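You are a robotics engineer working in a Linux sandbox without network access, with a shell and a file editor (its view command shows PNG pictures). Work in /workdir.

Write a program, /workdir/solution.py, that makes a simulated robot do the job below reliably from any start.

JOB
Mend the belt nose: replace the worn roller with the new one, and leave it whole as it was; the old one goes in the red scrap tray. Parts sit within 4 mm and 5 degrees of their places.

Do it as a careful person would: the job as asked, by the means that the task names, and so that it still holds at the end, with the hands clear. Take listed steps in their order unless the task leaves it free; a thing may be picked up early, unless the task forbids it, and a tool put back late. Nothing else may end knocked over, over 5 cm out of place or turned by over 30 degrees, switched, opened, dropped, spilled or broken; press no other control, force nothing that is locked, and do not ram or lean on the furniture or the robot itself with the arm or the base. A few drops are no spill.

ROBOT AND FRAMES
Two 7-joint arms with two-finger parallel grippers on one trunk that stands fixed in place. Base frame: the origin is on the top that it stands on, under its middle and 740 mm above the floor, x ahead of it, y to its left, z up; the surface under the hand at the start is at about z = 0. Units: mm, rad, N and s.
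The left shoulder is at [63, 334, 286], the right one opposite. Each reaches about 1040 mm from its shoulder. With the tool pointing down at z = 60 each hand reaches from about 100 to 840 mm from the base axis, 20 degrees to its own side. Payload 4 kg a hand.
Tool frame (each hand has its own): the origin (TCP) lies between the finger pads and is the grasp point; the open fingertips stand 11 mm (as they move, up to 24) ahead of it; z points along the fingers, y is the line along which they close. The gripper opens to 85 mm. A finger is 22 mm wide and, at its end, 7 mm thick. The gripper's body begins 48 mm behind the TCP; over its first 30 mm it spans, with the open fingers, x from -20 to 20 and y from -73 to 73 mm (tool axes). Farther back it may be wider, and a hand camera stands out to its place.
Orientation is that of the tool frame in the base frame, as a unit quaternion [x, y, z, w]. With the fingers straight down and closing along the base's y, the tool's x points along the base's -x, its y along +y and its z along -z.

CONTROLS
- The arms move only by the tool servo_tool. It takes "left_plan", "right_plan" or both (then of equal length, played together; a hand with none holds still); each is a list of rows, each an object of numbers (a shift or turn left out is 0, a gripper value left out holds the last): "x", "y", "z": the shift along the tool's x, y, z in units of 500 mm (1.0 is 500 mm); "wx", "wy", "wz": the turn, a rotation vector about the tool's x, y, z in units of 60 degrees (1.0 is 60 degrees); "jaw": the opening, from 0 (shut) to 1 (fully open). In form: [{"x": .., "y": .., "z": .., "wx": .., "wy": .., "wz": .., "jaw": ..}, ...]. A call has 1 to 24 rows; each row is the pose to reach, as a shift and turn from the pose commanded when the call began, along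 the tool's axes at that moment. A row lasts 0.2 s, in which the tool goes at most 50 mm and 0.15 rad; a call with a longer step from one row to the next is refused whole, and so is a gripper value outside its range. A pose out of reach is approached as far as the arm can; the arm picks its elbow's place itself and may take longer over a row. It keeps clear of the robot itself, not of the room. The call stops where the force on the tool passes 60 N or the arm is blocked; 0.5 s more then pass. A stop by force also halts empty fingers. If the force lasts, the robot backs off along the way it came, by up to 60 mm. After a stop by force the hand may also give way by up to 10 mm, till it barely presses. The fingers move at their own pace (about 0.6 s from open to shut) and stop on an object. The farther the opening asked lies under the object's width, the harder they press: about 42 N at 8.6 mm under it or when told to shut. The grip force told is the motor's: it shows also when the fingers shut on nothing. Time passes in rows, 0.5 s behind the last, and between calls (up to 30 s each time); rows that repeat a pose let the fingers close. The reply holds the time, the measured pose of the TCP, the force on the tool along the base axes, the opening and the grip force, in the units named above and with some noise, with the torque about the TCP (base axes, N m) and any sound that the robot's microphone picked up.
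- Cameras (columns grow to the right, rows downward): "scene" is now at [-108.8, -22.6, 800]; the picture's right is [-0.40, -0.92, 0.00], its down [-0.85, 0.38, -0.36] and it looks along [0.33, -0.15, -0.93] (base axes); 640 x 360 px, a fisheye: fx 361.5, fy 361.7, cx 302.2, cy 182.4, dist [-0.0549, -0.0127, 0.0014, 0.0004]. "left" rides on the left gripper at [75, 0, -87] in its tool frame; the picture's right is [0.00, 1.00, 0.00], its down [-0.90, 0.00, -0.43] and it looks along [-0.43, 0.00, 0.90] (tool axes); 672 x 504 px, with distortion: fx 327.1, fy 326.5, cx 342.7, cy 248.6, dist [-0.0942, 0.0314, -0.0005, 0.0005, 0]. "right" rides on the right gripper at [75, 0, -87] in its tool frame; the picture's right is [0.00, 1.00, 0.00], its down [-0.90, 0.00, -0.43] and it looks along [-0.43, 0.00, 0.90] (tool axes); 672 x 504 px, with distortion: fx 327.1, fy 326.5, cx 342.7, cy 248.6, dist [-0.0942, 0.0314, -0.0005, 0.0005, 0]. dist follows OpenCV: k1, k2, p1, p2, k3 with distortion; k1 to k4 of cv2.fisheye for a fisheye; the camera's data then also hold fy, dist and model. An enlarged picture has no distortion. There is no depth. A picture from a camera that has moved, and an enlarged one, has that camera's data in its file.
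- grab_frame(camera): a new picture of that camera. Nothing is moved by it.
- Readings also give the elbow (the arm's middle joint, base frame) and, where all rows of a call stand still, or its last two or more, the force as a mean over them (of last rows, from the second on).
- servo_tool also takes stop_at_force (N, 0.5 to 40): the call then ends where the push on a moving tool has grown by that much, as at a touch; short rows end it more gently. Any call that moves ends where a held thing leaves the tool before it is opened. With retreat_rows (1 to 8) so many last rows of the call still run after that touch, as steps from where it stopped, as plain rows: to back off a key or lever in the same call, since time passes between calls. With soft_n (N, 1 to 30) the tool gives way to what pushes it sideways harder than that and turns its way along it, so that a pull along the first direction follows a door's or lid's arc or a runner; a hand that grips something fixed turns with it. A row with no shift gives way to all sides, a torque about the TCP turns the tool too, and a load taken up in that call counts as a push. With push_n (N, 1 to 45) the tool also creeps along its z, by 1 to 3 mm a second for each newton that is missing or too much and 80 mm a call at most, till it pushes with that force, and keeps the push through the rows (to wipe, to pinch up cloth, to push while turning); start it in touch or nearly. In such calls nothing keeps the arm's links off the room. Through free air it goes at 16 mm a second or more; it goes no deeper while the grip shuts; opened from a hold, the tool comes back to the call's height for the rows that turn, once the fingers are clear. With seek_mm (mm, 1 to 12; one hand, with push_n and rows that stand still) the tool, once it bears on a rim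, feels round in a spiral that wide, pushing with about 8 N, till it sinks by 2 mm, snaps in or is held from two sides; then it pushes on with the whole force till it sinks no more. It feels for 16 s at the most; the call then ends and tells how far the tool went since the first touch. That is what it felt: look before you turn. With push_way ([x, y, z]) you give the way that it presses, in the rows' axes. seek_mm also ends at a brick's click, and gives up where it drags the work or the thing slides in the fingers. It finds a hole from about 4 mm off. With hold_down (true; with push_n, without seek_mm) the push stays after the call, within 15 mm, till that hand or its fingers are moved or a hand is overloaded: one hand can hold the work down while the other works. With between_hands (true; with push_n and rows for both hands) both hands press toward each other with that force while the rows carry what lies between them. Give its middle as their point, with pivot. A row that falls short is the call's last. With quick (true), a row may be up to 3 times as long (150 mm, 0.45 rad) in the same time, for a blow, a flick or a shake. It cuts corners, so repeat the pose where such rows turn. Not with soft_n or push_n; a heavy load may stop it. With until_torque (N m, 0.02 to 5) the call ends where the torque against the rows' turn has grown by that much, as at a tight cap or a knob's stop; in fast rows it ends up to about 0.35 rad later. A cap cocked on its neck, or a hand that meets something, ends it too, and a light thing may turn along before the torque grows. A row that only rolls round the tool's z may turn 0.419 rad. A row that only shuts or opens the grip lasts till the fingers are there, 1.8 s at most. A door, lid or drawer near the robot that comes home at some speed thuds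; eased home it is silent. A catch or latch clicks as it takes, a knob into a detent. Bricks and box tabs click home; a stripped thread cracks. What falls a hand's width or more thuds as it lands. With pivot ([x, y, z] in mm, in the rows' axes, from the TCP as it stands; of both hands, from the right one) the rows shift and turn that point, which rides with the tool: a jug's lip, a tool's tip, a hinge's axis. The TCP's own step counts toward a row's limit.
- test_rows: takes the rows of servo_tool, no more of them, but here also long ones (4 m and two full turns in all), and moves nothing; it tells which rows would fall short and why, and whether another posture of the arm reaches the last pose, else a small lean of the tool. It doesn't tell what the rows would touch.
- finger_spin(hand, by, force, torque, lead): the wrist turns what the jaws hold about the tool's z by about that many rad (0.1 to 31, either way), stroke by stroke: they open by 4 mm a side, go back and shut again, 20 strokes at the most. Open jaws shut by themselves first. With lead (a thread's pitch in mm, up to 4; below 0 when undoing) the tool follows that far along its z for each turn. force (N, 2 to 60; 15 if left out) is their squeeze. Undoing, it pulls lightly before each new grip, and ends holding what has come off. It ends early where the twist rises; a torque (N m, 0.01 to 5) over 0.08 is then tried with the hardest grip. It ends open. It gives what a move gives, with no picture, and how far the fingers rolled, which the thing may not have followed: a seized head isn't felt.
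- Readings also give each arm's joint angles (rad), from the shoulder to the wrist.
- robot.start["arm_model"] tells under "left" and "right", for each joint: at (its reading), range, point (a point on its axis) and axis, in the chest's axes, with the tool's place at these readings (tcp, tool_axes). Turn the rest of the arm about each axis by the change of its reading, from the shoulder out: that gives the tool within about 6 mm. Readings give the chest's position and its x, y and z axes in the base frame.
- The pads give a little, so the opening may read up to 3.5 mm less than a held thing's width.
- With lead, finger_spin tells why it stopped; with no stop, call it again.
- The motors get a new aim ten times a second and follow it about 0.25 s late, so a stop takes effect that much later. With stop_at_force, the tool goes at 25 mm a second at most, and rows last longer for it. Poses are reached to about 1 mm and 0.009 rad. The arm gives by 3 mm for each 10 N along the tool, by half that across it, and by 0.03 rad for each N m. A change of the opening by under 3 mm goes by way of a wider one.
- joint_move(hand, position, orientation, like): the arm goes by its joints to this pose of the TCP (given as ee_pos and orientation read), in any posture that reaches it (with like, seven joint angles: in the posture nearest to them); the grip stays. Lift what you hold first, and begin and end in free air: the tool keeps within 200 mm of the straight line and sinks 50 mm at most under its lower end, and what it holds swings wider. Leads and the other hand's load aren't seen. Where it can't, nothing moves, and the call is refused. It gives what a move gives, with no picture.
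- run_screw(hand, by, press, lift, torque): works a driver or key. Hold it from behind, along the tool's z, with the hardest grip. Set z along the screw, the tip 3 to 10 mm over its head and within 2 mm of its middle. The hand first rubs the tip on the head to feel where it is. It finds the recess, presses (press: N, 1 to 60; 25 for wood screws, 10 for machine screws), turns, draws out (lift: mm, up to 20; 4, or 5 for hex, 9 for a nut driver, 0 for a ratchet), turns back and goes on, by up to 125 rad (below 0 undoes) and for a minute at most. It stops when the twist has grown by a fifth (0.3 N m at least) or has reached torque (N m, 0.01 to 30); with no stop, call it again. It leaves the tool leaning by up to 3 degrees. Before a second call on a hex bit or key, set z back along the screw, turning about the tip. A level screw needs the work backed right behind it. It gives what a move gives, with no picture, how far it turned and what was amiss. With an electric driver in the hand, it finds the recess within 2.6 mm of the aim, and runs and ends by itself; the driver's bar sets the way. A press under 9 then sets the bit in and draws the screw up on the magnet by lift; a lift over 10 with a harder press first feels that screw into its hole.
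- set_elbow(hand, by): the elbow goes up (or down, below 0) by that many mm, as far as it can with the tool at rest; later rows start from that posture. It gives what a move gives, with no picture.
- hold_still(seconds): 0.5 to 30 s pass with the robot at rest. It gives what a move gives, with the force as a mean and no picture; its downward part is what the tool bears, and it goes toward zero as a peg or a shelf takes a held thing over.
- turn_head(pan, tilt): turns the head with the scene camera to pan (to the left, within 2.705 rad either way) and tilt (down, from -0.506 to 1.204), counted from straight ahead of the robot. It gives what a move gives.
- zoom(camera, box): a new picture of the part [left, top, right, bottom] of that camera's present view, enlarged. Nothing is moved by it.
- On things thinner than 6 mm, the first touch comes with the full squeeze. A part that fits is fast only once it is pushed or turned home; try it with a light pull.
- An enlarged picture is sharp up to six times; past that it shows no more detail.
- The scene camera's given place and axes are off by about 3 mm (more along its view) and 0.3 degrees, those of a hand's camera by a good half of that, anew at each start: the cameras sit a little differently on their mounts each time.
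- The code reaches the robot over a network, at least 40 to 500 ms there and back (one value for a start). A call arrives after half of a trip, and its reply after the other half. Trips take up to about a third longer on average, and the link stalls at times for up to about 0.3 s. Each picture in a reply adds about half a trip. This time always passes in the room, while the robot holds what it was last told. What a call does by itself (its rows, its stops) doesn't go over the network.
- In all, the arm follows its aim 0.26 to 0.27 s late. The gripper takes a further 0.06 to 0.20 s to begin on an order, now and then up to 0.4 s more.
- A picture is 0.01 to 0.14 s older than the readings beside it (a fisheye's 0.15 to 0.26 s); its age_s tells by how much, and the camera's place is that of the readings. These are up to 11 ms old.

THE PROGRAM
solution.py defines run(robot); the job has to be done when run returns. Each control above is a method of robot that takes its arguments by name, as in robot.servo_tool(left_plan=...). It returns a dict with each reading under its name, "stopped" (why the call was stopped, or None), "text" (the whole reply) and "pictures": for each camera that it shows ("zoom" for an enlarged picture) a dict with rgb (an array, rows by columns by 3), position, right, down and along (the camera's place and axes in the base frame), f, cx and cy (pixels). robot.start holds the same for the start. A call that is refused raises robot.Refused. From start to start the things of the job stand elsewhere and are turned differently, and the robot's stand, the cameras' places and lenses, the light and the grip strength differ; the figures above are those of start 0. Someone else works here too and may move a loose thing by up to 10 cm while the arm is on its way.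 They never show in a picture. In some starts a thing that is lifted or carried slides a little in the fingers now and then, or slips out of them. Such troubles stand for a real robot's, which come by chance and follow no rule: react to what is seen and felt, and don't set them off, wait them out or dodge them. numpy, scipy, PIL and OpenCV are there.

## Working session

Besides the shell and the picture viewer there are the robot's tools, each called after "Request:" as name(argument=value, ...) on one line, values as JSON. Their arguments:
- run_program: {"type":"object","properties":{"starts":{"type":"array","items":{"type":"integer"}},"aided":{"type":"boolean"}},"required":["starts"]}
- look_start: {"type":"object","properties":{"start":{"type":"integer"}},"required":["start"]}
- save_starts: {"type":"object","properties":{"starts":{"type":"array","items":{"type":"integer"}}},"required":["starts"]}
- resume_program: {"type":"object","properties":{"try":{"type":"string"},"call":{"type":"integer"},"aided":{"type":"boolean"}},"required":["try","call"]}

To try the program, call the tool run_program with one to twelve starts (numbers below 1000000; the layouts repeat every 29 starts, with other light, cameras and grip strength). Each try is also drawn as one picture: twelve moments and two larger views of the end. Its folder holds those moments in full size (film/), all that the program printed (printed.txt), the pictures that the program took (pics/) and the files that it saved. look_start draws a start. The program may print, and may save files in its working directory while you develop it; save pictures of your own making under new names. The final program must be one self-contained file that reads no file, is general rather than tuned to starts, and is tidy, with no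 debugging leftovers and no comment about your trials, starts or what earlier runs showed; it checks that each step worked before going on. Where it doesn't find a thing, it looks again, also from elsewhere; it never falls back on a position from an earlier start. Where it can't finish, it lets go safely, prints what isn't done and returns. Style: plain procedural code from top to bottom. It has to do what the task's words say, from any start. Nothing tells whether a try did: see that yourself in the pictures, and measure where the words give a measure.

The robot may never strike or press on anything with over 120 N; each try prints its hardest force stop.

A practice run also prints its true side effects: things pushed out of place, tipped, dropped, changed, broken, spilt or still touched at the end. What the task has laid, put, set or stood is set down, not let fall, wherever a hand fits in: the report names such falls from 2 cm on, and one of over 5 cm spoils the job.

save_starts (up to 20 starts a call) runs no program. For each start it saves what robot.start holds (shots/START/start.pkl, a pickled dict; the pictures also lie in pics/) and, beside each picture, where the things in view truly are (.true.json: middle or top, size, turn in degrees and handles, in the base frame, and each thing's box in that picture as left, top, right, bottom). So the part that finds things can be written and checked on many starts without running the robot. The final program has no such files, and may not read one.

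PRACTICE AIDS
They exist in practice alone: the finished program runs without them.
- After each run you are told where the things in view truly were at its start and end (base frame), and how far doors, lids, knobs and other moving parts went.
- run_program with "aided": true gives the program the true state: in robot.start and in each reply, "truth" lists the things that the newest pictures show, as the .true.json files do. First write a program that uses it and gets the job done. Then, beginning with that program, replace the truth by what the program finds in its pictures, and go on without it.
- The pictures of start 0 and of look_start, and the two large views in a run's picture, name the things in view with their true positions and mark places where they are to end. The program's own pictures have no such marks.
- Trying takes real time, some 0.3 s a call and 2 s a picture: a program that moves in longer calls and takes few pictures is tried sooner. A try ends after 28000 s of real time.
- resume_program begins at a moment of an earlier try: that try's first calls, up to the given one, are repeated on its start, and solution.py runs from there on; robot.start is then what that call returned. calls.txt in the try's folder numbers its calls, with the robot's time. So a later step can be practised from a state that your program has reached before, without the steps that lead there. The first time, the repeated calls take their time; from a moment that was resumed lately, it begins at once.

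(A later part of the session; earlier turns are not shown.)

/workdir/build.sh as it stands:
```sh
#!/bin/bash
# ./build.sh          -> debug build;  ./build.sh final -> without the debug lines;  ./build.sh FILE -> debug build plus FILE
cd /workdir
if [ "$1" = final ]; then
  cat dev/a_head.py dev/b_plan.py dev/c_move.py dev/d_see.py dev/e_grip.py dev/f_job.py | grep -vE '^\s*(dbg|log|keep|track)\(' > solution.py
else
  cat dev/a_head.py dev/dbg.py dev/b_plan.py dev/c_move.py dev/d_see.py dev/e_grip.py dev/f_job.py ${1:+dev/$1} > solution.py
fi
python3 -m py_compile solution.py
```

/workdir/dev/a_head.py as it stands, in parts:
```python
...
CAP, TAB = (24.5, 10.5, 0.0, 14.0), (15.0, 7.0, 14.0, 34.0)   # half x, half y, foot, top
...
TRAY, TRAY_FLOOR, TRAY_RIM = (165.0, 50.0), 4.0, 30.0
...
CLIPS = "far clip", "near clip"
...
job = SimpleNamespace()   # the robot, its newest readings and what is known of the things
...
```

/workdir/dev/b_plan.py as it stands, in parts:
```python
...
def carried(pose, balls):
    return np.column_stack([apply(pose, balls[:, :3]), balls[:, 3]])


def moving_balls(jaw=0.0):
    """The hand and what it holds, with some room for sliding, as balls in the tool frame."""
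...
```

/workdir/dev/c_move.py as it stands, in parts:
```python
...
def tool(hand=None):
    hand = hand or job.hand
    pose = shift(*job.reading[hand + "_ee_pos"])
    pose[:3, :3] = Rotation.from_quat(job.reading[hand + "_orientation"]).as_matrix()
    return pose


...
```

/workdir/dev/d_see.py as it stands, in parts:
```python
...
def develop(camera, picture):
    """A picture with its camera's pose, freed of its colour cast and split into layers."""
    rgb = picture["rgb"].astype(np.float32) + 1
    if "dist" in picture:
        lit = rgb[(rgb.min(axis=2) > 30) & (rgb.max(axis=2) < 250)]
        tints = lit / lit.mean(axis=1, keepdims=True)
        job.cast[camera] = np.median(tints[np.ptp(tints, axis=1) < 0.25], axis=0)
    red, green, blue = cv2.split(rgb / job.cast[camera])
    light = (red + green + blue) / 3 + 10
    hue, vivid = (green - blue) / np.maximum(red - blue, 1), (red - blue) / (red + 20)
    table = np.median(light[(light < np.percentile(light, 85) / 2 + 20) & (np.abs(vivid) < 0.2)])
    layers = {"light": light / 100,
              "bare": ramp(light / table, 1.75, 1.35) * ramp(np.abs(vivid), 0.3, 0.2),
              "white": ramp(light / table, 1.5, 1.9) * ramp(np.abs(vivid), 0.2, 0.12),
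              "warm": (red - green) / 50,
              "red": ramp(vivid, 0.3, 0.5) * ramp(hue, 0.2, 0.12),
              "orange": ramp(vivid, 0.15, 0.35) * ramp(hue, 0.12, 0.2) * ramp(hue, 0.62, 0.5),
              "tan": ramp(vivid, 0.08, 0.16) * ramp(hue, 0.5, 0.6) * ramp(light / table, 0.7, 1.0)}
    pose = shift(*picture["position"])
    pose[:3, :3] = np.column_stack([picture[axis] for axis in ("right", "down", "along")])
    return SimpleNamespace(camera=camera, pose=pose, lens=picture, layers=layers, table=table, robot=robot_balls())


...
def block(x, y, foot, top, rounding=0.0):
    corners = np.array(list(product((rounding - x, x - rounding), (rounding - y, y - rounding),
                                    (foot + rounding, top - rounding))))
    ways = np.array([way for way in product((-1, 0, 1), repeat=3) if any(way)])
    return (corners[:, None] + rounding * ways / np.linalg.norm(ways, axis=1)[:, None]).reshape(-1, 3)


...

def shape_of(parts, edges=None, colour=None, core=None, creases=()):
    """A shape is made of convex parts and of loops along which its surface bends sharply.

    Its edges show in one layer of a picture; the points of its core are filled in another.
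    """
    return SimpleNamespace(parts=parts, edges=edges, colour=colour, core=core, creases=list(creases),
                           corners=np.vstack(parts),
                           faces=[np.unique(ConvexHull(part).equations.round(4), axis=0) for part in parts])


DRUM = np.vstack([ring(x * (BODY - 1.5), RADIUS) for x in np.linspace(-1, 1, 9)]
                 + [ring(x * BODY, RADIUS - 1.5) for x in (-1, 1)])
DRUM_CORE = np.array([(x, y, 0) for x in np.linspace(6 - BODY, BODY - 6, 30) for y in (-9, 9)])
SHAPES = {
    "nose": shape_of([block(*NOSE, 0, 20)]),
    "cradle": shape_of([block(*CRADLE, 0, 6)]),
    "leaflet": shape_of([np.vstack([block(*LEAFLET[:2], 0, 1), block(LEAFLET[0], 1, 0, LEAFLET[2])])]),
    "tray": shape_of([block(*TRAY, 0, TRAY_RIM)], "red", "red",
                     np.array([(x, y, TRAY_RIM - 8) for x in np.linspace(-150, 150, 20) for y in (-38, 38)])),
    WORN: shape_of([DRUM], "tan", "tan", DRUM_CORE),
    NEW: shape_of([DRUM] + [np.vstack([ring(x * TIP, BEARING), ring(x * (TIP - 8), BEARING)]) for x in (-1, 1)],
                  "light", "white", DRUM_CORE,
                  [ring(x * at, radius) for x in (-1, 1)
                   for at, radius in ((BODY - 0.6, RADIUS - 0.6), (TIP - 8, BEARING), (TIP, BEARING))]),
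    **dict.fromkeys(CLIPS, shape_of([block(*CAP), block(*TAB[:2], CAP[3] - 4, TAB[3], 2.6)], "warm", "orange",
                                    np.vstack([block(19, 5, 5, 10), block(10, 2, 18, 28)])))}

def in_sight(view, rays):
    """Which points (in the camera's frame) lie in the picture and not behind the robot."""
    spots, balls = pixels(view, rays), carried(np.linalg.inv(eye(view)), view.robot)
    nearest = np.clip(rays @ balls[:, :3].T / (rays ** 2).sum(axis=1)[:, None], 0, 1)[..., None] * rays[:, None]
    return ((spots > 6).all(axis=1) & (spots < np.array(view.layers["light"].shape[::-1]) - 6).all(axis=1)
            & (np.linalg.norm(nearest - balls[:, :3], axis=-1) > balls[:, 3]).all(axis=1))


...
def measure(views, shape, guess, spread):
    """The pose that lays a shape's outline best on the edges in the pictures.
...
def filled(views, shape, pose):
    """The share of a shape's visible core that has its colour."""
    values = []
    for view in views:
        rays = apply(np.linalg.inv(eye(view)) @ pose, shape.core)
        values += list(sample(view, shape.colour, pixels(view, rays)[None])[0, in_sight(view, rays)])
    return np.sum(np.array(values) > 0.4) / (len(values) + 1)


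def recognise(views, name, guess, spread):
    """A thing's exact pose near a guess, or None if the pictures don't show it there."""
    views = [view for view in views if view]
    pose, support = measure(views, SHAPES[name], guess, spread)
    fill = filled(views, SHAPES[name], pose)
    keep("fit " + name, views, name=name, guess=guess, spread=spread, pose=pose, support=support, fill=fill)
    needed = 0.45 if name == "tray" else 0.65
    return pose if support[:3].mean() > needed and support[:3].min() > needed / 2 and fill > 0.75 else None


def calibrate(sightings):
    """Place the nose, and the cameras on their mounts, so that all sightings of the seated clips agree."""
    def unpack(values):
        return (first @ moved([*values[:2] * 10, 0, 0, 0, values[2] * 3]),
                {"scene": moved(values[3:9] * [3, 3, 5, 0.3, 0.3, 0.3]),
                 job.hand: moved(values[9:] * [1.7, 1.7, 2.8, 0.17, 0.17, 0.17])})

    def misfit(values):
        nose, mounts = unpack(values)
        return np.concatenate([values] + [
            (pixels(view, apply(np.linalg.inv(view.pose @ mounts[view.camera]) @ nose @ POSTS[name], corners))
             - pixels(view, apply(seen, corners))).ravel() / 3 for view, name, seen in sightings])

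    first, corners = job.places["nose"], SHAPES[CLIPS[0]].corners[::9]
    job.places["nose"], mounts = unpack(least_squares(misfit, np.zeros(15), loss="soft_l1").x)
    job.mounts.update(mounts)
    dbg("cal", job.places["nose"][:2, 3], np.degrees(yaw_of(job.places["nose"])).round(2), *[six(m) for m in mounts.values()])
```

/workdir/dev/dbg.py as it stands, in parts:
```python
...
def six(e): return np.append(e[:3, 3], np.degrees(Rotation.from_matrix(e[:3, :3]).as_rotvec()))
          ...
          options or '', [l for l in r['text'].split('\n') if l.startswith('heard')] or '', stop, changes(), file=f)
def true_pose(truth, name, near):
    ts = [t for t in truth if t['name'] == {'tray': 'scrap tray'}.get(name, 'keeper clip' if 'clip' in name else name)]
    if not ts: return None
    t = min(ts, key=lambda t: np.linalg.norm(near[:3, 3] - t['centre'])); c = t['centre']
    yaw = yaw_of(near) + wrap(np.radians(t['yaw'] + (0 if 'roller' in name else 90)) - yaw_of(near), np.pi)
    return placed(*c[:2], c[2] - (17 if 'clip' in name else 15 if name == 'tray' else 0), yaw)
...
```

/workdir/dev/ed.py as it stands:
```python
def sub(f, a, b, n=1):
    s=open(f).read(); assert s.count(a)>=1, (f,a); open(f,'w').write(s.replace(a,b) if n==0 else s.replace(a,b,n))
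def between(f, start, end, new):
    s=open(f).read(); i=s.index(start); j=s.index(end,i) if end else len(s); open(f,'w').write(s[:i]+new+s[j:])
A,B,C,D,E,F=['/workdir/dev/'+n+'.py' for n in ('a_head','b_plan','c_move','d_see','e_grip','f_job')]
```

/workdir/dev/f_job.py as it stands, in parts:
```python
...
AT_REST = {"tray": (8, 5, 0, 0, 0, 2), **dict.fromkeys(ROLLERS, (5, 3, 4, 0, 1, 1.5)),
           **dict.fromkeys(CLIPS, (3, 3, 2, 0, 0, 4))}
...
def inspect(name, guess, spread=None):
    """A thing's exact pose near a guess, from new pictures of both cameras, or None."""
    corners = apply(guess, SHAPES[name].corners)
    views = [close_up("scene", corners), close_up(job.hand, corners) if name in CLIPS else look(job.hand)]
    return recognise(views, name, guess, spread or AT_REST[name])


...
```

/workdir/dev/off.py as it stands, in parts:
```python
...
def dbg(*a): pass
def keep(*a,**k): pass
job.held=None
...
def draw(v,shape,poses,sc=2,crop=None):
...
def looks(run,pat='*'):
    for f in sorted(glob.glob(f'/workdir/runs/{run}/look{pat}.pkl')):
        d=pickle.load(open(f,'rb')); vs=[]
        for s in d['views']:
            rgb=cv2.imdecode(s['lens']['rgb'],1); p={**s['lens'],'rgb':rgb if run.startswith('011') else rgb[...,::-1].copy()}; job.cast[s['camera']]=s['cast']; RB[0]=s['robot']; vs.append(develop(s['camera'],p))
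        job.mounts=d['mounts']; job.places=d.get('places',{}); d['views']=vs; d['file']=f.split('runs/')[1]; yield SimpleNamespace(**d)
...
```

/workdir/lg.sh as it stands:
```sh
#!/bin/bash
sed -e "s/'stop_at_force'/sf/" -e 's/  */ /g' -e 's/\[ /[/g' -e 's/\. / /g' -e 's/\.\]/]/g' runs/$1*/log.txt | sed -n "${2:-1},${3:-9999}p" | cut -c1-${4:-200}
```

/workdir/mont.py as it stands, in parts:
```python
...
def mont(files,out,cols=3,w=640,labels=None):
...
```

```bash
cd /workdir; ./lg.sh 013_start90 1 999 170 | grep -v "# route" | sed -n 27,125p; echo; ./lg.sh 013_start87 1 999 170 | grep -E "worn|near clip"
```

```text
t=41.9 [284.2 -400 141.1] e=1.7/0.005 F [-0.9 0 0.2] w 36.4 0.0 
 # 9 fit far clip sr d [0 0 0.2 0 0 0.2] sup [91 97 95] fill 1.0 ERR [-0.3 -0.3 0.2 0.1] 
 # grip far clip hold [1.1 0 41.4] -4.0 like 0 0 0.0 0.0 0.04
t=46.3 [281.8 -399.8 95.5] e=0.9/0.008 F [-0.2 0.2 -2 ] w 36.4 0.0 {sf: 5} 
t=47.6 [281.5 -401.4 95.2] e=0.8/0.006 F [-0.4 0.2 0.2] w 36.4 0.1 
t=49.3 [281.1 -401 95 ] e=0.0/0.000 F [-1 2.4 -0.1] w 13.9 22.6 {'jaw': 0} 
t=51.2 [281.2 -401.2 115.5] e=0.5/0.002 F [0.1 -0.8 -0.2] w 13.9 22.8 {sf: 25} ['heard: pop'] [keep in hand [1.8 -0.3 24.4] tilt 0]
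 # park [370.2 -332.1] 1.52 1.72
t=54.5 [369.2 -330.2 86.7] e=2.3/0.003 F [-0.3 -0.7 0.3] w 13.9 23.0 
 # 10 fit far clip held sr d [0.8 -0.5 -0.4 -0.1 1.7 -0 ] sup [87 83 87] fill 0.65 ERR [-0.2 -0.8 -0.1 0.1] 
 # 11 fit far clip held sr d [0.7 -0.6 -0.4 -0.4 2.2 0.1] sup [89 85 89] fill 0.65 ERR [-0.3 -0.9 -0.1 0.2] 
t=58.6 [373.6 -330.5 53.1] e=2.7/0.003 F [-0.3 -0.9 -0.4] w 13.9 22.7 {sf: 6} 
t=60.6 [371.6 -331.9 41.6] e=7.3/0.003 F [-0.7 0.1 0.6] w 13.9 22.7 {sf: 3} TOUCH 
 # lowered [-0.3 -1.5 0 -0.1 0.1 0.1] ['heard: pop']
t=62.9 [371.7 -332.7 41.4] e=0.0/0.000 F [0 0.7 0.2] w 36.0 0.1 {'jaw': 36.0} [keep [372 -333 17] -50.0 0]
t=64.6 [375.4 -328.9 87.1] e=2.3/0.000 F [-0.5 -0.4 -0.5] w 36.0 0.0 
 # 12 fit far clip sr d [0.5 -1.9 0.2 0 0 -0.2] sup [90 96 96] fill 1.0 ERR [-0.3 -0.1 0.2 -0.2] 
 # grip near clip hold [7.6 0 43 ] -24.0 like 0 0 0.0 0.0 0.49
t=70.3 [111.2 -197.3 137.9] e=2.1/0.006 F [0.1 0.5 -0.1] w 36.0 0.2 
 # 13 fit near clip sr d [-0.4 -0.5 -0.6 0 0 0.1] sup [80 88 85] fill 0.96 ERR [-0.3 -0.8 -0.6 -0 ] 
 # grip near clip hold [7.6 0 43 ] -24.0 like 0 0 0.01 0.0 0.5
t=74.6 [100.4 -209.3 95.7] e=1.0/0.003 F [0.6 0.4 -1.4] w 36.0 0.1 {sf: 5} 
t=75.9 [100.7 -209.1 96.9] e=1.1/0.005 F [-0.2 -0.4 -0.4] w 36.0 0.1 
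t=77.2 [99.5 -208.8 96.7] e=0.0/0.000 F [-2.3 0.7 -0.7] w 13.8 22.9 {'jaw': 0} 
t=79.1 [99.2 -209.5 116.3] e=0.9/0.000 F [0.1 -0.5 -0.2] w 13.8 22.8 {sf: 25} ['heard: pop'] [keep in hand [3.8 0.3 27.1] tilt 0]
 # park [-136.3 -204.8] 2.42 17.28
 # park [-96.3 -84.8] 2.65 3.32
 # park [183.7 -164.8] 2.87 3.08
 # park [-176.3 -124.8] 2.94 945.02
 # park [243.7 -224.8] 3.06 3.27
t=87.1 [179.6 -158.5 88.1] e=0.4/0.005 F [-0.1 -0.4 0.3] w 13.8 22.6 
 # 14 fit near clip held sr d [0.8 0 -0.6 -0 -1.9 -0 ] sup [84 78 77] fill 1.0 ERR [0.5 -0.2 -0.6 -0.3] 
t=90.5 [181.3 -157.3 55.5] e=1.7/0.007 F [1 0.7 -0.9] w 13.8 22.8 {sf: 6} 
t=92.5 [179.7 -158.4 43.5] e=7.1/0.005 F [0.2 -0.3 0.1] w 13.8 22.4 {sf: 3} TOUCH 
 # lowered [-0.8 0.4 0.1 0.1 0.2 -0.2] ['heard: pop', 'heard: pop']
t=94.7 [179.6 -158.7 43.5] e=0.0/0.000 F [-0.2 -1 -0.6] w 36.1 0.1 {'jaw': 36.0} [keep [184 -166 17] 30.0 0]
t=96.4 [168.8 -142 84.9] e=1.5/0.004 F [0.5 0.1 -0.3] w 36.1 0.0 
 # 15 fit near clip sr d [-1 0.6 -0.2 0 0 -0.2] sup [79 95 81] fill 0.95 ERR [0.1 0.2 -0.2 -0.2] 
 # grip worn roller hold [1 0 15] -4.0 like 0 13 0.78 0.4 2.82
t=104.3 [207.3 -274.9 92.7] e=1.8/0.003 F [0 0.2 0.2] w 54.3 0.0 
t=106.4 [208.1 -292.2 93.2] e=2.0/0.006 F [-0.2 0.3 -0.5] w 54.3 0.1 
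 # 16 fit worn roller sr d [2.5 0.2 -1.5 0 0.7 -0.1] sup [41 86 77] fill 0.9 ERR [2.8 0.8 -1.5 -0.2] 
 # grip worn roller hold [1 0 15] -4.0 like 0 13 0.7 0.4 2.75
t=111.8 [195.5 -306.5 53.6] e=1.7/0.004 F [0.7 0.4 0.4] w 54.3 0.0 {sf: 5} 
t=113.1 [194.4 -305.3 51.3] e=1.1/0.004 F [0.4 0.4 -0.8] w 54.3 0.0 
t=114.4 [194 -305.6 51.3] e=0.0/0.000 F [-0.1 -2.5 -0.2] w 35.3 23.2 {'jaw': 0} 
t=117.3 [195.1 -306.6 97.5] e=1.9/0.005 F [-0.3 -0.8 -4.1] w 35.3 23.5 {sf: 25} [worn in hand [-2.3 0.1 12.9] tilt 1]
t=123.8 [385.6 -498 101.5] e=3.3/0.003 F [-0.3 0.2 -3.4] w 35.3 22.7 [worn in hand [-2.9 0.5 12.7] tilt 26]
t=125.1 [384.7 -496.7 89.5] e=3.8/0.003 F [0.2 0 -2.8] w 35.3 22.5 
 # 17 fit worn roller held sr d [-3 0.7 -3.6 0 -1.4 -0.1] sup [45 77 46] fill 0.96 ERR [0.1 0.3 -6.1 -0.4] 
 # 18 fit worn roller held sr d [-3 0.6 -3.7 0 -1.6 -0.1] sup [44 77 46] fill 0.96 ERR [-0.6 0.9 -6.2 -0.4] 
 # 19 fit tray sr d [8.4 -0.3 0 0 0 0.5] sup [38 35 24] fill 0.72 ERR [0.8 -2.1 0 0.1] 
t=133.4 [387.9 -497.7 171.2] e=2.0/0.007 F [-0.1 -0.1 -4 ] w 35.3 22.8 
t=138.7 [388.8 -499.9 240.5] e=2.6/0.007 F [0.1 0.2 -4.1] w 35.3 22.7 
 # spot tray right [541.1 -272.4] 68.0 0.14
 # spot tray scene [395.1 -490 ] 44.0 1.12
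 # 20 fit tray sr d [-1.9 -0.3 0 0 0 1 ] sup [50 41 47] fill 0.57 ERR [1 -1.7 0 -0 ] 
t=145.9 [387.9 -496 241.1] e=1.9/0.008 F [-0.9 -0.1 -3.7] w 35.3 22.8 
 # spot tray right [390.8 -493.2] 44.0 0.71
 # 21 fit tray sr d [3.7 -0.5 0 0 0 1 ] sup [47 51 49] fill 0.76 ERR [1.3 -1.3 0 0 ] 
t=152.3 [395.2 -491.3 90.5] e=1.9/0.009 F [0.1 -0.5 -4.1] w 35.3 22.6 
 # 22 fit worn roller held sr d [-2.2 -0.6 -3.2 0 -1 -0.1] sup [51 75 41] fill 0.96 ERR [0.4 -0.3 -5.7 -0.3] 
 # 23 fit worn roller held sr d [-2.2 -0.5 -3.2 0 -0.8 -0.1] sup [52 76 42] fill 0.97 ERR [0.3 -0.2 -5.6 -0.4] 
 # 24 fit tray sr d [-0.3 1.5 0 0 0 -0.2] sup [35 34 24] fill 0.66 ERR [1 0.2 0 -0.2] 
t=157.9 [392.6 -490.3 240.8] e=1.6/0.004 F [0.3 0.5 -3.8] w 35.3 23.5 
 # spot tray right [534.4 -288.8] 68.0 0.18
 # spot tray scene [395.1 -490 ] 44.0 1.12
 # 25 fit tray sr d [-1.9 -0.2 0 0 0 1 ] sup [51 41 47] fill 0.57 ERR [1 -1.7 0 -0 ] 
t=165.3 [395 -491.3 240.1] e=1.2/0.011 F [-0.7 0.4 -3.6] w 35.3 22.9 
 # spot tray right [392.1 -494.1] 44.0 0.69
 # 26 fit tray sr d [3.5 1.1 0 0 0 1 ] sup [47 52 50] fill 0.76 ERR [1.4 -1.2 0 -0 ] 
t=172.0 [394.2 -490.6 91.8] e=0.6/0.016 F [1.6 -0.9 -3.5] w 35.3 22.5 
 # 27 fit worn roller held sr d [-1.9 -0.6 -3 -0 -0.8 0 ] sup [55 75 40] fill 0.96 ERR [0.5 -0.4 -5.2 0.3] 
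 # 28 fit worn roller held sr d [-2.1 -0.6 -2.9 -0 -0.7 -0 ] sup [56 73 38] fill 0.96 ERR [0.3 -0.4 -5.1 0.3] 
 # 29 fit tray sr d [-0.4 -1.5 0 0 0 0.3] sup [38 37 30] fill 0.66 ERR [1 -2.7 0 0.3] 
t=177.5 [397.4 -489.8 240.5] e=3.7/0.006 F [0.1 -0.1 -3.2] w 35.3 22.6 
 # spot tray right [530.3 -289 ] 68.0 0.09
 # spot tray scene [395.1 -490 ] 44.0 1.12
 # 30 fit tray sr d [-1.9 -0.2 0 0 0 1 ] sup [53 41 47] fill 0.58 ERR [1 -1.6 0 -0 ] 
t=184.8 [392.3 -490.9 239.4] e=1.7/0.007 F [0.7 0.1 -3.4] w 35.3 22.4 
 # spot tray right [389.4 -493.7] 44.0 0.7
 # 31 fit tray sr d [5.1 -1.1 0 0 0 1 ] sup [47 52 50] fill 0.78 ERR [1.4 -1.3 0 -0 ] 
t=191.3 [395 -490.5 92.1] e=0.5/0.009 F [-0.4 -0.7 -4 ] w 35.3 22.7 
 # 32 fit worn roller held sr d [-2 -0.1 -3.4 0 -0.8 0 ] sup [51 76 42] fill 0.97 ERR [0.2 0.2 -5.2 -0.4] 
 # 33 fit worn roller held sr d [-2.2 -0.1 -3.1 0 -0.6 -0 ] sup [45 74 40] fill 0.97 ERR [-0 0.2 -5 -0.4] 
 # 34 fit tray sr d [-0.5 -1.3 0 0 0 0.6] sup [39 37 29] fill 0.67 ERR [0.9 -2.5 0 0.5] 
t=197.0 [392.9 -490.2 239.6] e=1.3/0.006 F [-0.1 0.3 -3.6] w 35.3 22.7 
 # spot tray right [536.2 -284.9] 68.0 0.17
 # spot tray scene [384 -478.5] 44.0 1.12
 # 35 fit tray sr d [-2.1 -16.1 0 0 0 1 ] sup [50 41 48] fill 0.58 ERR [0.8 -1.6 0 0 ] 
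t=204.4 [395.4 -490 241.8] e=2.5/0.004 F [-0.3 0.7 -3.3] w 35.3 22.9 
 # spot tray right [392.5 -492.8] 44.0 0.69
 # 36 fit tray sr d [2.3 0.5 0 0 0 1 ] sup [47 52 50] fill 0.78 ERR [1.4 -1.2 0 0 ] 
t=212.9 [193.9 -306.4 95.9] e=1.6/0.007 F [-0.3 -0.2 -3.7] w 35.3 22.9 [worn in hand [-2 -0 13.2] tilt 2]
 # 37 fit worn roller held sr d [1.3 0.4 0.1 -0 0.6 -0.1] sup [45 74 73] fill 0.83 ERR [3.1 -0.5 -1.8 -0.5] 
 # 38 fit worn roller held sr d [1.4 0.4 -0 0 0.6 -0 ] sup [45 72 71] fill 0.83 ERR [3.2 -0.5 -1.9 -0.4] 
t=218.2 [194.6 -306.5 51.6] e=51.6/0.009 F [-2.4 -2.6 -3.1] w 35.3 23.1 {sf: 6} TOUCH 
t=220.5 [195.4 -305.2 51.8] e=0.0/0.000 F [-0.4 0.9 -0.3] w 54.0 0.0 {'jaw': 54.0} 
t=222.2 [210.7 -296.1 91.9] e=1.5/0.004 F [0.3 -0.1 1.3] w 54.0 0.1 

 # 2 fit near clip s d [-0 1.4 2 0 0 -0 ] sup [78 92 86] fill 1.0 ERR [2.1 2.7 2 0.4] 
 # 5 fit near clip r d [1 -2.9 2.5 0 0 -0.7] sup [76 83 94] fill 0.94 ERR [2.7 -0.8 2.5 -0.4] 
 # grip near clip hold [7.6 0 43 ] -24.0 like 0 0 0.0 0.0 0.49
 # 12 fit near clip sr d [-0.4 -0.7 -0.4 0 0 0.2] sup [80 91 85] fill 0.93 ERR [-0.2 -0.7 -0.4 0 ] 
 # grip near clip hold [7.6 0 43 ] -24.0 like 0 0 0.01 0.0 0.5
 # 13 fit near clip held sr d [1.8 0.1 -0.1 0.1 -1.6 -0.1] sup [84 80 79] fill 0.9 ERR [1.3 0 -1 -0.1] 
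 # 14 fit near clip sr d [-0.4 -1.4 0.2 0 0 -0 ] sup [82 85 82] fill 1.0 ERR [0.1 -0.1 0.2 -0 ] 
 # grip worn roller hold [2.1 0 14.9] -8.0 like 0 13 0.7 0.47 2.84
 # 15 fit worn roller sr d [2.4 0.2 -1.3 0 0.7 0.1] sup [39 63 51] fill 0.86 ERR [2.5 0.8 -1.3 -0 ] 
 # spot worn roller right [185.5 -304.4] 136.0 0.86
 # 16 fit worn roller sr d [-5.1 0.5 17.1 0 -0.2 -1 ] sup [44 92 57] fill 0.83 ERR [-1.5 -1 1.1 0 ] 
 # spot worn roller scene [199.9 -316.8] 136.0 0.94
 # 17 fit worn roller sr d [10.3 1.7 11.2 0 -0.5 -1 ] sup [44 92 57] fill 0.83 ERR [-1.7 -1.1 1.2 -0 ] 
 # spot worn roller right [178.6 -298.3] 136.0 0.76
 # 18 fit worn roller sr d [-4.1 0.3 12.6 0 -0.9 -1.1] sup [18 84 51] fill 0.82 ERR [8.7 -0.7 -3.4 -0.1] 
 # spot worn roller scene [197 -314.1] 136.0 0.88
 # 19 fit worn roller sr d [4.4 1.9 12.6 0 -0.9 -1 ] sup [25 89 54] fill 0.83 ERR [-7 -0.8 -3.4 -0 ] 
 # spot worn roller right [178.4 -294.6] 136.0 0.81
 # 20 fit worn roller sr d [-0.6 1.2 2.7 -0 0.2 -0.9] sup [20 86 45] fill 0.83 ERR [11.7 -0.7 -1.3 0.1] 
 # spot worn roller scene [199.9 -316.8] 136.0 0.92
 # 21 fit worn roller sr d [1.7 2.3 2.3 0 -0.6 -1 ] sup [32 91 57] fill 0.82 ERR [-6.9 -0.6 -1.7 0 ] 
 # spot worn roller right [185 -305.6] 136.0 0.85
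 # 22 fit worn roller sr d [-4.1 -0.4 17.2 0 -0.6 -1 ] sup [36 92 48] fill 0.84 ERR [-1 -0.8 1.2 0 ] 
 # spot worn roller scene [197 -314.1] 136.0 0.94
 # 23 fit worn roller sr d [4.6 1.9 14.5 0 -1.1 -1 ] sup [36 91 57] fill 0.84 ERR [-6.8 -0.8 -1.5 -0 ] 
 # spot worn roller right [181 -301] 136.0 0.83
 # 24 fit worn roller sr d [-2.9 -0.2 12.3 0 -0.7 -1 ] sup [29 86 54] fill 0.82 ERR [6.2 -0.9 -3.7 -0 ] 
 # spot worn roller scene [199.9 -316.8] 136.0 0.93
 # 25 fit worn roller sr d [4.4 1.9 8.1 0 -1.4 -1 ] sup [36 90 59] fill 0.81 ERR [-7.6 -1 -1.9 -0.1] 
 # spot worn roller right [178.9 -299.8] 136.0 0.79
 # 26 fit worn roller sr d [-4.2 -0.5 12.9 -0 0.1 -1 ] sup [28 88 54] fill 0.8 ERR [7.4 -0.6 -3.1 0 ] 
 # spot worn roller scene [199.9 -316.8] 136.0 0.92
 # 27 fit worn roller sr d [7.6 2.3 5.2 0 -0.2 -1 ] sup [43 93 56] fill 0.82 ERR [-1.1 -0.6 1.2 -0 ] 
 # spot worn roller right [119.7 -368.4] 16.0 0.88
 # 28 fit worn roller sr d [-6.5 -2.4 2.5 0 -0.1 -0.1] sup [21 17 14] fill 0.18 ERR [20 -91.7 28.5 60.9] 
 # spot worn roller scene [199.9 -316.8] 136.0 0.93
 # 29 fit worn roller sr d [5.7 2.2 7.3 0 -0.4 -1 ] sup [34 91 54] fill 0.78 ERR [-2.9 -0.7 3.3 -0 ] 
```

```bash
cd /workdir && cat > dev/show.py <<'E'
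exec(open('/workdir/dev/off.py').read())
# show.py RUN n1,n2,.. [layer] 
ims=[];lab=[]
for spec in sys.argv[1].split('+'):
  run,ns=spec.split(':')
  for n in ns.split(','):
    for L in looks(run+'*',f'{int(n):02d}_*'):
        for v in L.views:
            S=SHAPES.get(getattr(L,'name',''))
            ims.append(draw(v,S,[L.pose],1) if S else Image.fromarray(v.lens['rgb'])); lab.append(n+L.tag)
            for lay in sys.argv[2:]:
                ims.append(Image.fromarray(np.uint8(v.layers[getattr(S,lay,lay)].clip(0,1)*255)).convert('RGB')); lab.append(lay)
mont(ims,'/tmp/m1.png',4,420,lab)
E
python3 dev/show.py 013_start90:17,19,10+013_start87:15 colour
```

```text
(no output)
```

View /tmp/m1.png

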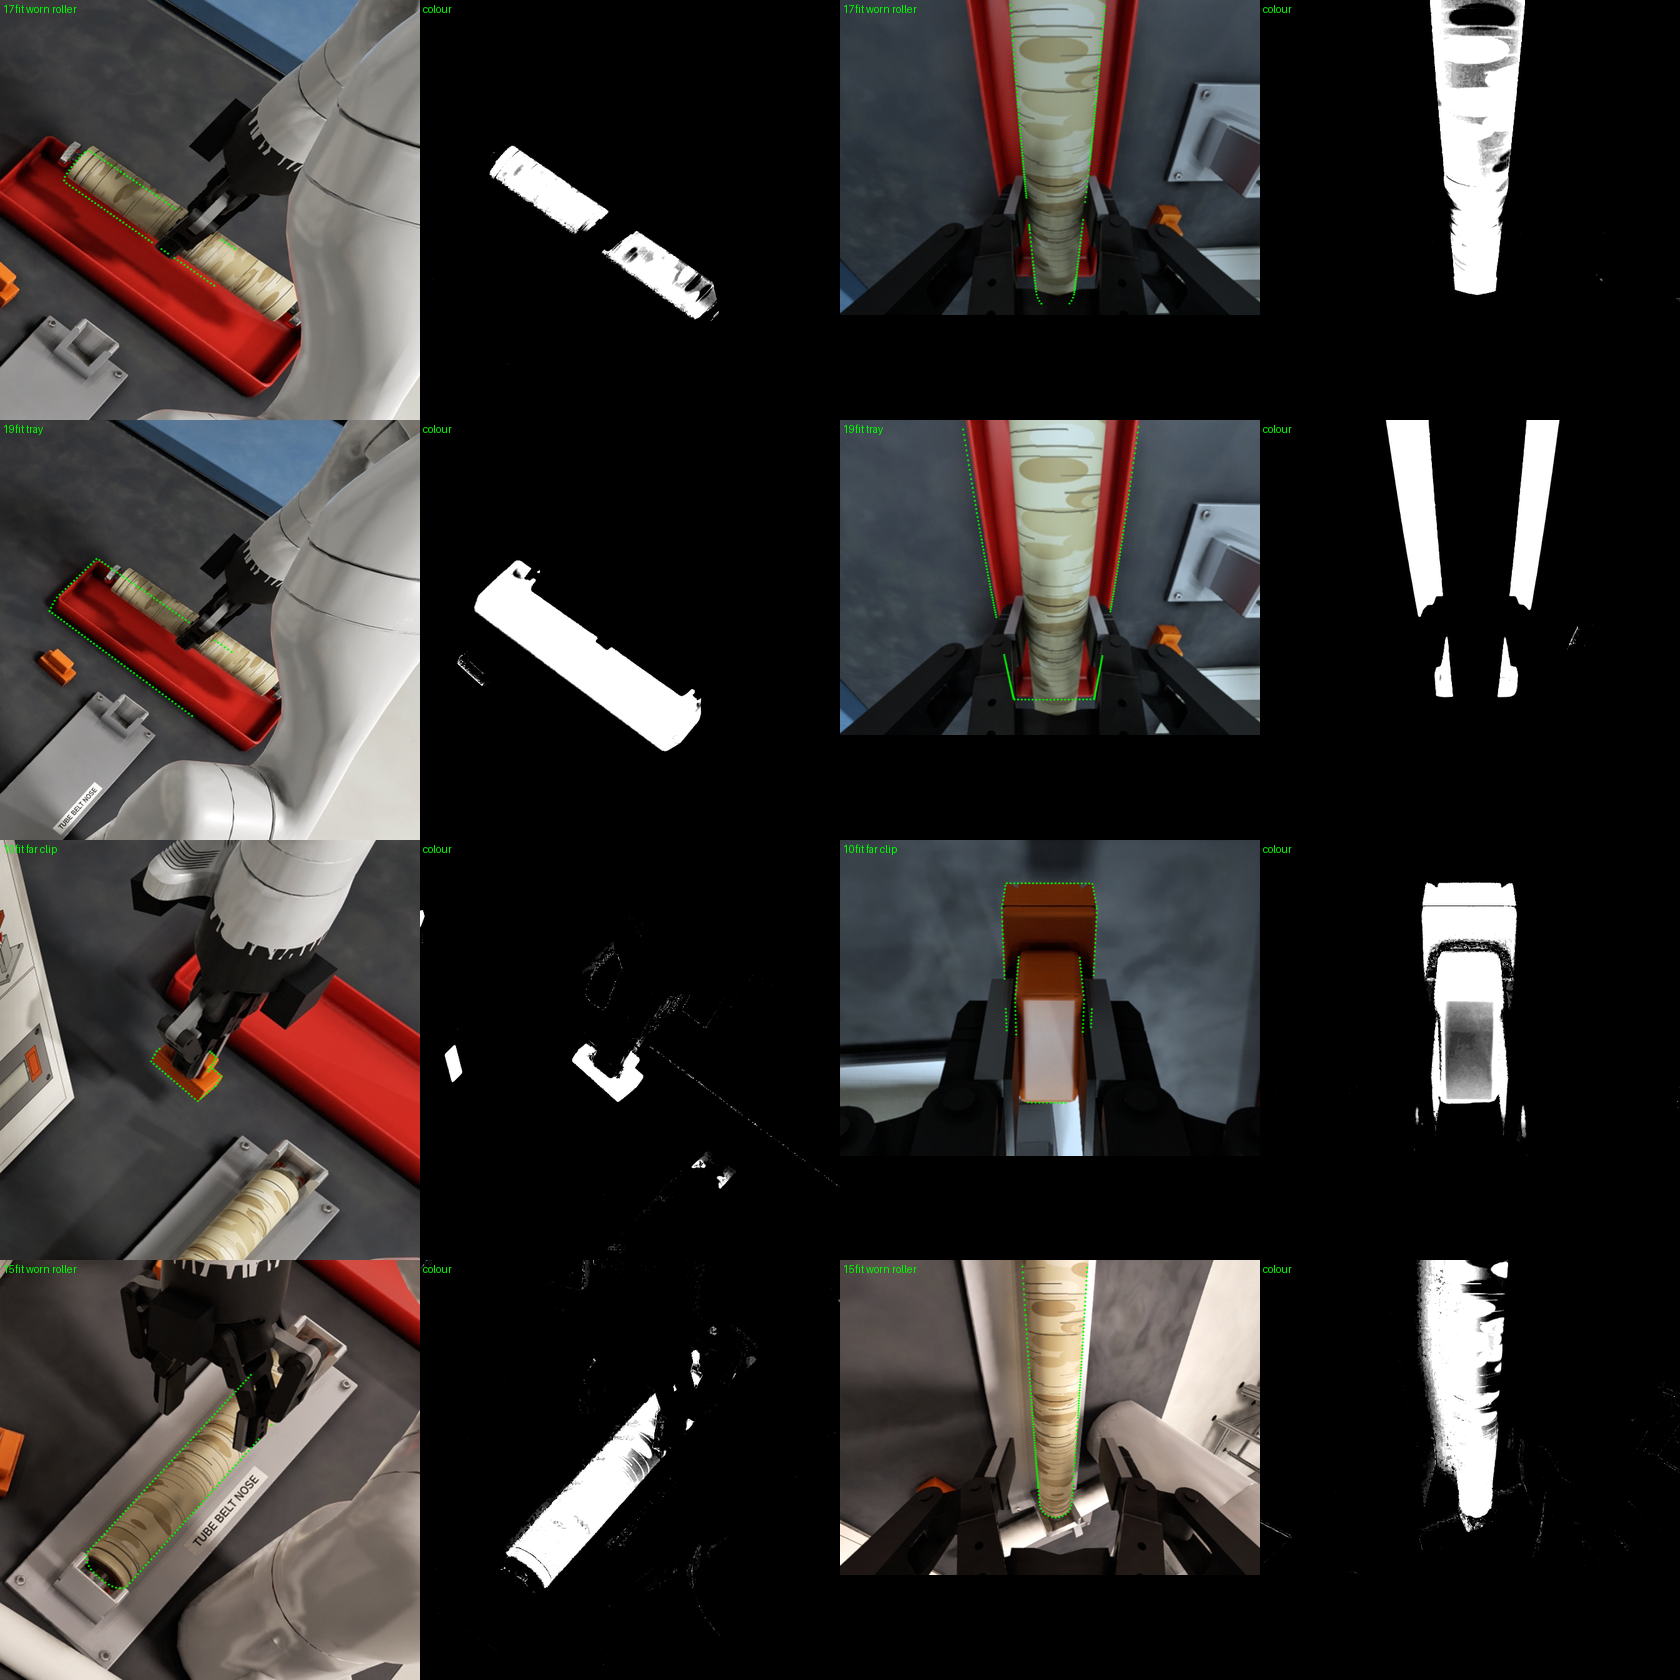

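```bash
cd /workdir && python3 - <<'X'
exec(open('/workdir/dev/ed.py').read())
sub(D,'''              "warm": (red - green) / 50,
''','''              "warm": (red - green) / 50,
              "yellow": (np.minimum(green, red) - blue) / 15,
''')
between(D,'def shape_of','DRUM =','''def shape_of(parts, edges=None, needed=None, colour=None, core=None, creases=()):
    """A shape is made of convex parts and of loops along which its surface bends sharply.

    Its edges show in one layer of a picture, and they have to bear out its x, y and z by
    the shares needed; the points of its core are filled in another layer.
    """
    return SimpleNamespace(parts=parts, edges=edges, needed=needed, colour=colour, core=core,
                           creases=list(creases), corners=np.vstack(parts),
                           faces=[np.unique(ConvexHull(part).equations.round(4), axis=0) for part in parts])


''')
sub(D,'shape_of([block(*TRAY, 0, TRAY_RIM)], "red", "red",','shape_of([block(TRAY[0] - 1.5, TRAY[1] - 1.5, 0, TRAY_RIM, 2)], "red", (0.2, 0.35, 0), "red",')
sub(D,'shape_of([DRUM], "tan", "tan", DRUM_CORE)','shape_of([DRUM], "yellow", (0, 0.5, 0), "tan", DRUM_CORE)')
sub(D,'"light", "white", DRUM_CORE','"light", (0.5, 0.65, 0.5), "white", DRUM_CORE')
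between(D,'    **dict.fromkeys(CLIPS, shape_of','def in_sight','''    **dict.fromkeys(CLIPS, shape_of([block(*CAP), block(*TAB[:2], CAP[3] - 4, TAB[3], 2.6)], "warm", (0.5, 0.6, 0.6),
                                    "orange", np.vstack([block(19, 5, 5, 10), block(10, 2, 18, 28)])))}


''')
sub(D,'np.array(values) > 0.4','np.array(values) > 0.2')
between(D,'    needed = 0.45','def calibrate','''    return pose if (support[:3] >= SHAPES[name].needed).all() and fill > 0.6 else None


''')
sub(F,'''    return recognise(views, name, guess, spread or AT_REST[name])''','''    for view in filter(None, views):
        if job.held not in (None, name):
            view.robot = np.vstack([view.robot, carried(tool(), moving_balls())])
    return recognise(views, name, guess, spread or AT_REST[name])''')
X
cat > dev/refit.py <<'E'
exec(open('/workdir/dev/off.py').read())
src=open('/workdir/dev/dbg.py').read(); exec(src[src.index('def true_pose'):src.index('def keep')]); exec(src[src.index('def six'):src.index('def dbg')])
np.set_printoptions(precision=1,suppress=True,linewidth=190)
for run in sys.argv[1].split('+'):
  for L in looks(run+'*',sys.argv[2]):
    if not hasattr(L,'pose'): continue
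    S=SHAPES[L.name]
    if L.held and L.held!=L.name:
        for v in L.views: v.robot=np.vstack([v.robot,carried(L.tool,np.array([(x,0,13,26) for x in np.linspace(-124,124,11)]))])
    m,sup=measure(L.views,S,L.guess,L.spread); T=true_pose(L.truth,L.name,m); f=filled(L.views,S,m)
    print(L.file[4:-4].replace('start','').replace('look',''),'H' if L.held==L.name else ' ',six(np.linalg.inv(T)@m)[[0,1,2,4,5]] if T is not None else six(np.linalg.inv(L.guess)@m),(sup[:3]*100).astype(int),round(f,2),'' if (sup[:3]>=S.needed).all() and f>.6 else 'REJ')
E
python3 dev/refit.py 013 '*worn*' | head -30; python3 dev/refit.py 013 '*tray*' | head -12
```

```text
87/15_fit_worn_roller   [ 2.3  0.3 -1.8  0.5 -0.2] [49 93 91] 0.89 
87/16_fit_worn_roller   [-2.2 -0.6 -1.  -0.2 -0.1] [54 96 66] 0.88 
87/17_fit_worn_roller   [-2.  -0.7 -0.4 -0.3 -0.1] [60 97 69] 0.86 
87/18_fit_worn_roller   [ 1.5 -0.2 -3.1  0.5 -0.1] [51 94 68] 0.85 
87/19_fit_worn_roller   [-12.2  -0.4  -1.1  -1.   -0.1] [60 93 74] 0.83 
87/20_fit_worn_roller   [ 1.4 -0.3 -1.7  1.6 -0.1] [61 96 69] 0.82 
87/21_fit_worn_roller   [ 1.2 -0.3 -2.1  1.2 -0.2] [65 96 69] 0.83 
87/22_fit_worn_roller   [-2.  -0.4 -1.7  0.4 -0.1] [51 96 60] 0.86 
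87/23_fit_worn_roller   [-10.2  -0.3  -6.5  -1.   -0.1] [54 95 65] 0.83 
87/24_fit_worn_roller   [ 1.2 -0.7 -1.6  1.6 -0.1] [55 96 66] 0.83 
87/25_fit_worn_roller   [-12.1  -0.7  -0.4  -0.6  -0.1] [55 92 65] 0.84 
87/26_fit_worn_roller   [ 5.6 -0.3 -9.1 -0.4 -0.1] [33 94 57] 0.85 
87/27_fit_worn_roller   [-1.1 -0.2 -1.4 -0.  -0.1] [59 97 65] 0.85 
87/28_fit_worn_roller   [ 22.8 -85.7  30.2  -0.2  61. ] [21 29 28] 0.26 REJ
87/29_fit_worn_roller   [-1.6 -0.3 -0.1 -0.1 -0.1] [50 96 61] 0.79 
90/16_fit_worn_roller   [ 2.8  0.4 -1.8  0.8 -0.3] [51 91 84] 0.95 
90/17_fit_worn_roller H [ 0.8  0.4 -1.5  0.3 -0.4] [74 95 94] 0.96 
90/18_fit_worn_roller H [ 0.2  1.1 -1.3  0.3 -0.5] [75 94 93] 0.96 
90/22_fit_worn_roller H [-0.3 -0.6 -0.4 -1.  -0.4] [74 71 80] 0.97 
90/23_fit_worn_roller H [-0.4 -0.6 -0.3 -1.1 -0.5] [74 64 75] 0.98 
90/27_fit_worn_roller H [-0.5 -0.7  0.2 -1.2  0.2] [75 67 78] 0.97 
90/28_fit_worn_roller H [-0.4 -0.7  0.2 -1.1  0.1] [75 67 77] 0.97 
90/32_fit_worn_roller H [-0.7 -0.1  0.7 -0.9 -0.6] [74 67 78] 0.97 
90/33_fit_worn_roller H [-0.7 -0.2  0.8 -1.  -0.6] [74 67 78] 0.97 
90/37_fit_worn_roller H [ 2.6 -0.3 -1.6  0.4 -0.3] [62 92 88] 0.86 
90/38_fit_worn_roller H [ 2.8 -0.4 -1.5  0.5 -0.3] [59 92 88] 0.85 
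87/03_fit_tray   [6.6 0.8 0.  0.  0.4] [51 77 89] 0.99 
90/03_fit_tray   [ 4.2 -3.9  0.   0.  -0.2] [39 71 78] 0.98 
90/19_fit_tray   [ 2.7 -2.6  0.   0.  -0.3] [67 46 53] 0.93 
90/20_fit_tray   [ 2.9 -4.1  0.   0.  -0.2] [69 90 92] 0.97 
90/21_fit_tray   [ 0.1 -3.6  0.   0.  -0.6] [73 73 85] 0.96 
90/24_fit_tray   [ 2.8 -2.1  0.   0.  -0.1] [64 50 57] 0.95 
90/25_fit_tray   [ 2.9 -4.   0.   0.  -0.2] [71 91 93] 0.97 
90/26_fit_tray   [ 0.5 -3.6  0.   0.  -0.6] [82 73 86] 0.96 
90/29_fit_tray   [ 2.9 -2.3  0.   0.  -0.2] [64 54 61] 0.95 
90/30_fit_tray   [ 2.9 -4.1  0.   0.  -0.2] [71 89 93] 0.97 
90/31_fit_tray   [ 0.2 -3.5  0.   0.  -0.6] [72 74 85] 0.96 
90/34_fit_tray   [ 2.8 -2.   0.   0.   0.1] [64 54 61] 0.95 
```

```bash
cd /workdir && sed -i 's/block(TRAY\[0\] - 1.5, TRAY\[1\] - 1.5, 0, TRAY_RIM, 2)/block(*TRAY, TRAY_FLOOR, TRAY_RIM, 4)/' dev/d_see.py && python3 dev/refit.py 013 '*tray*' | head -7; python3 dev/show.py 013_start90:3,20,21 colour; ./build.sh
```

```text
87/03_fit_tray   [-0.5  2.3  0.   0.   0. ] [55 96 92] 0.99 
90/03_fit_tray   [ 3.5 -1.9  0.   0.  -0.2] [40 72 78] 0.98 
90/19_fit_tray   [ 1.7 -1.1  0.   0.   0. ] [62 82 80] 0.92 
90/20_fit_tray   [ 1.8 -1.2  0.   0.  -0.6] [63 67 63] 0.97 
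90/21_fit_tray   [ 0.1 -0.7  0.   0.  -0. ] [90 72 64] 0.96 
90/24_fit_tray   [ 1.8 -1.   0.   0.  -0. ] [61 83 83] 0.95 
90/25_fit_tray   [ 1.8 -1.3  0.   0.  -0.6] [67 67 65] 0.97 
```

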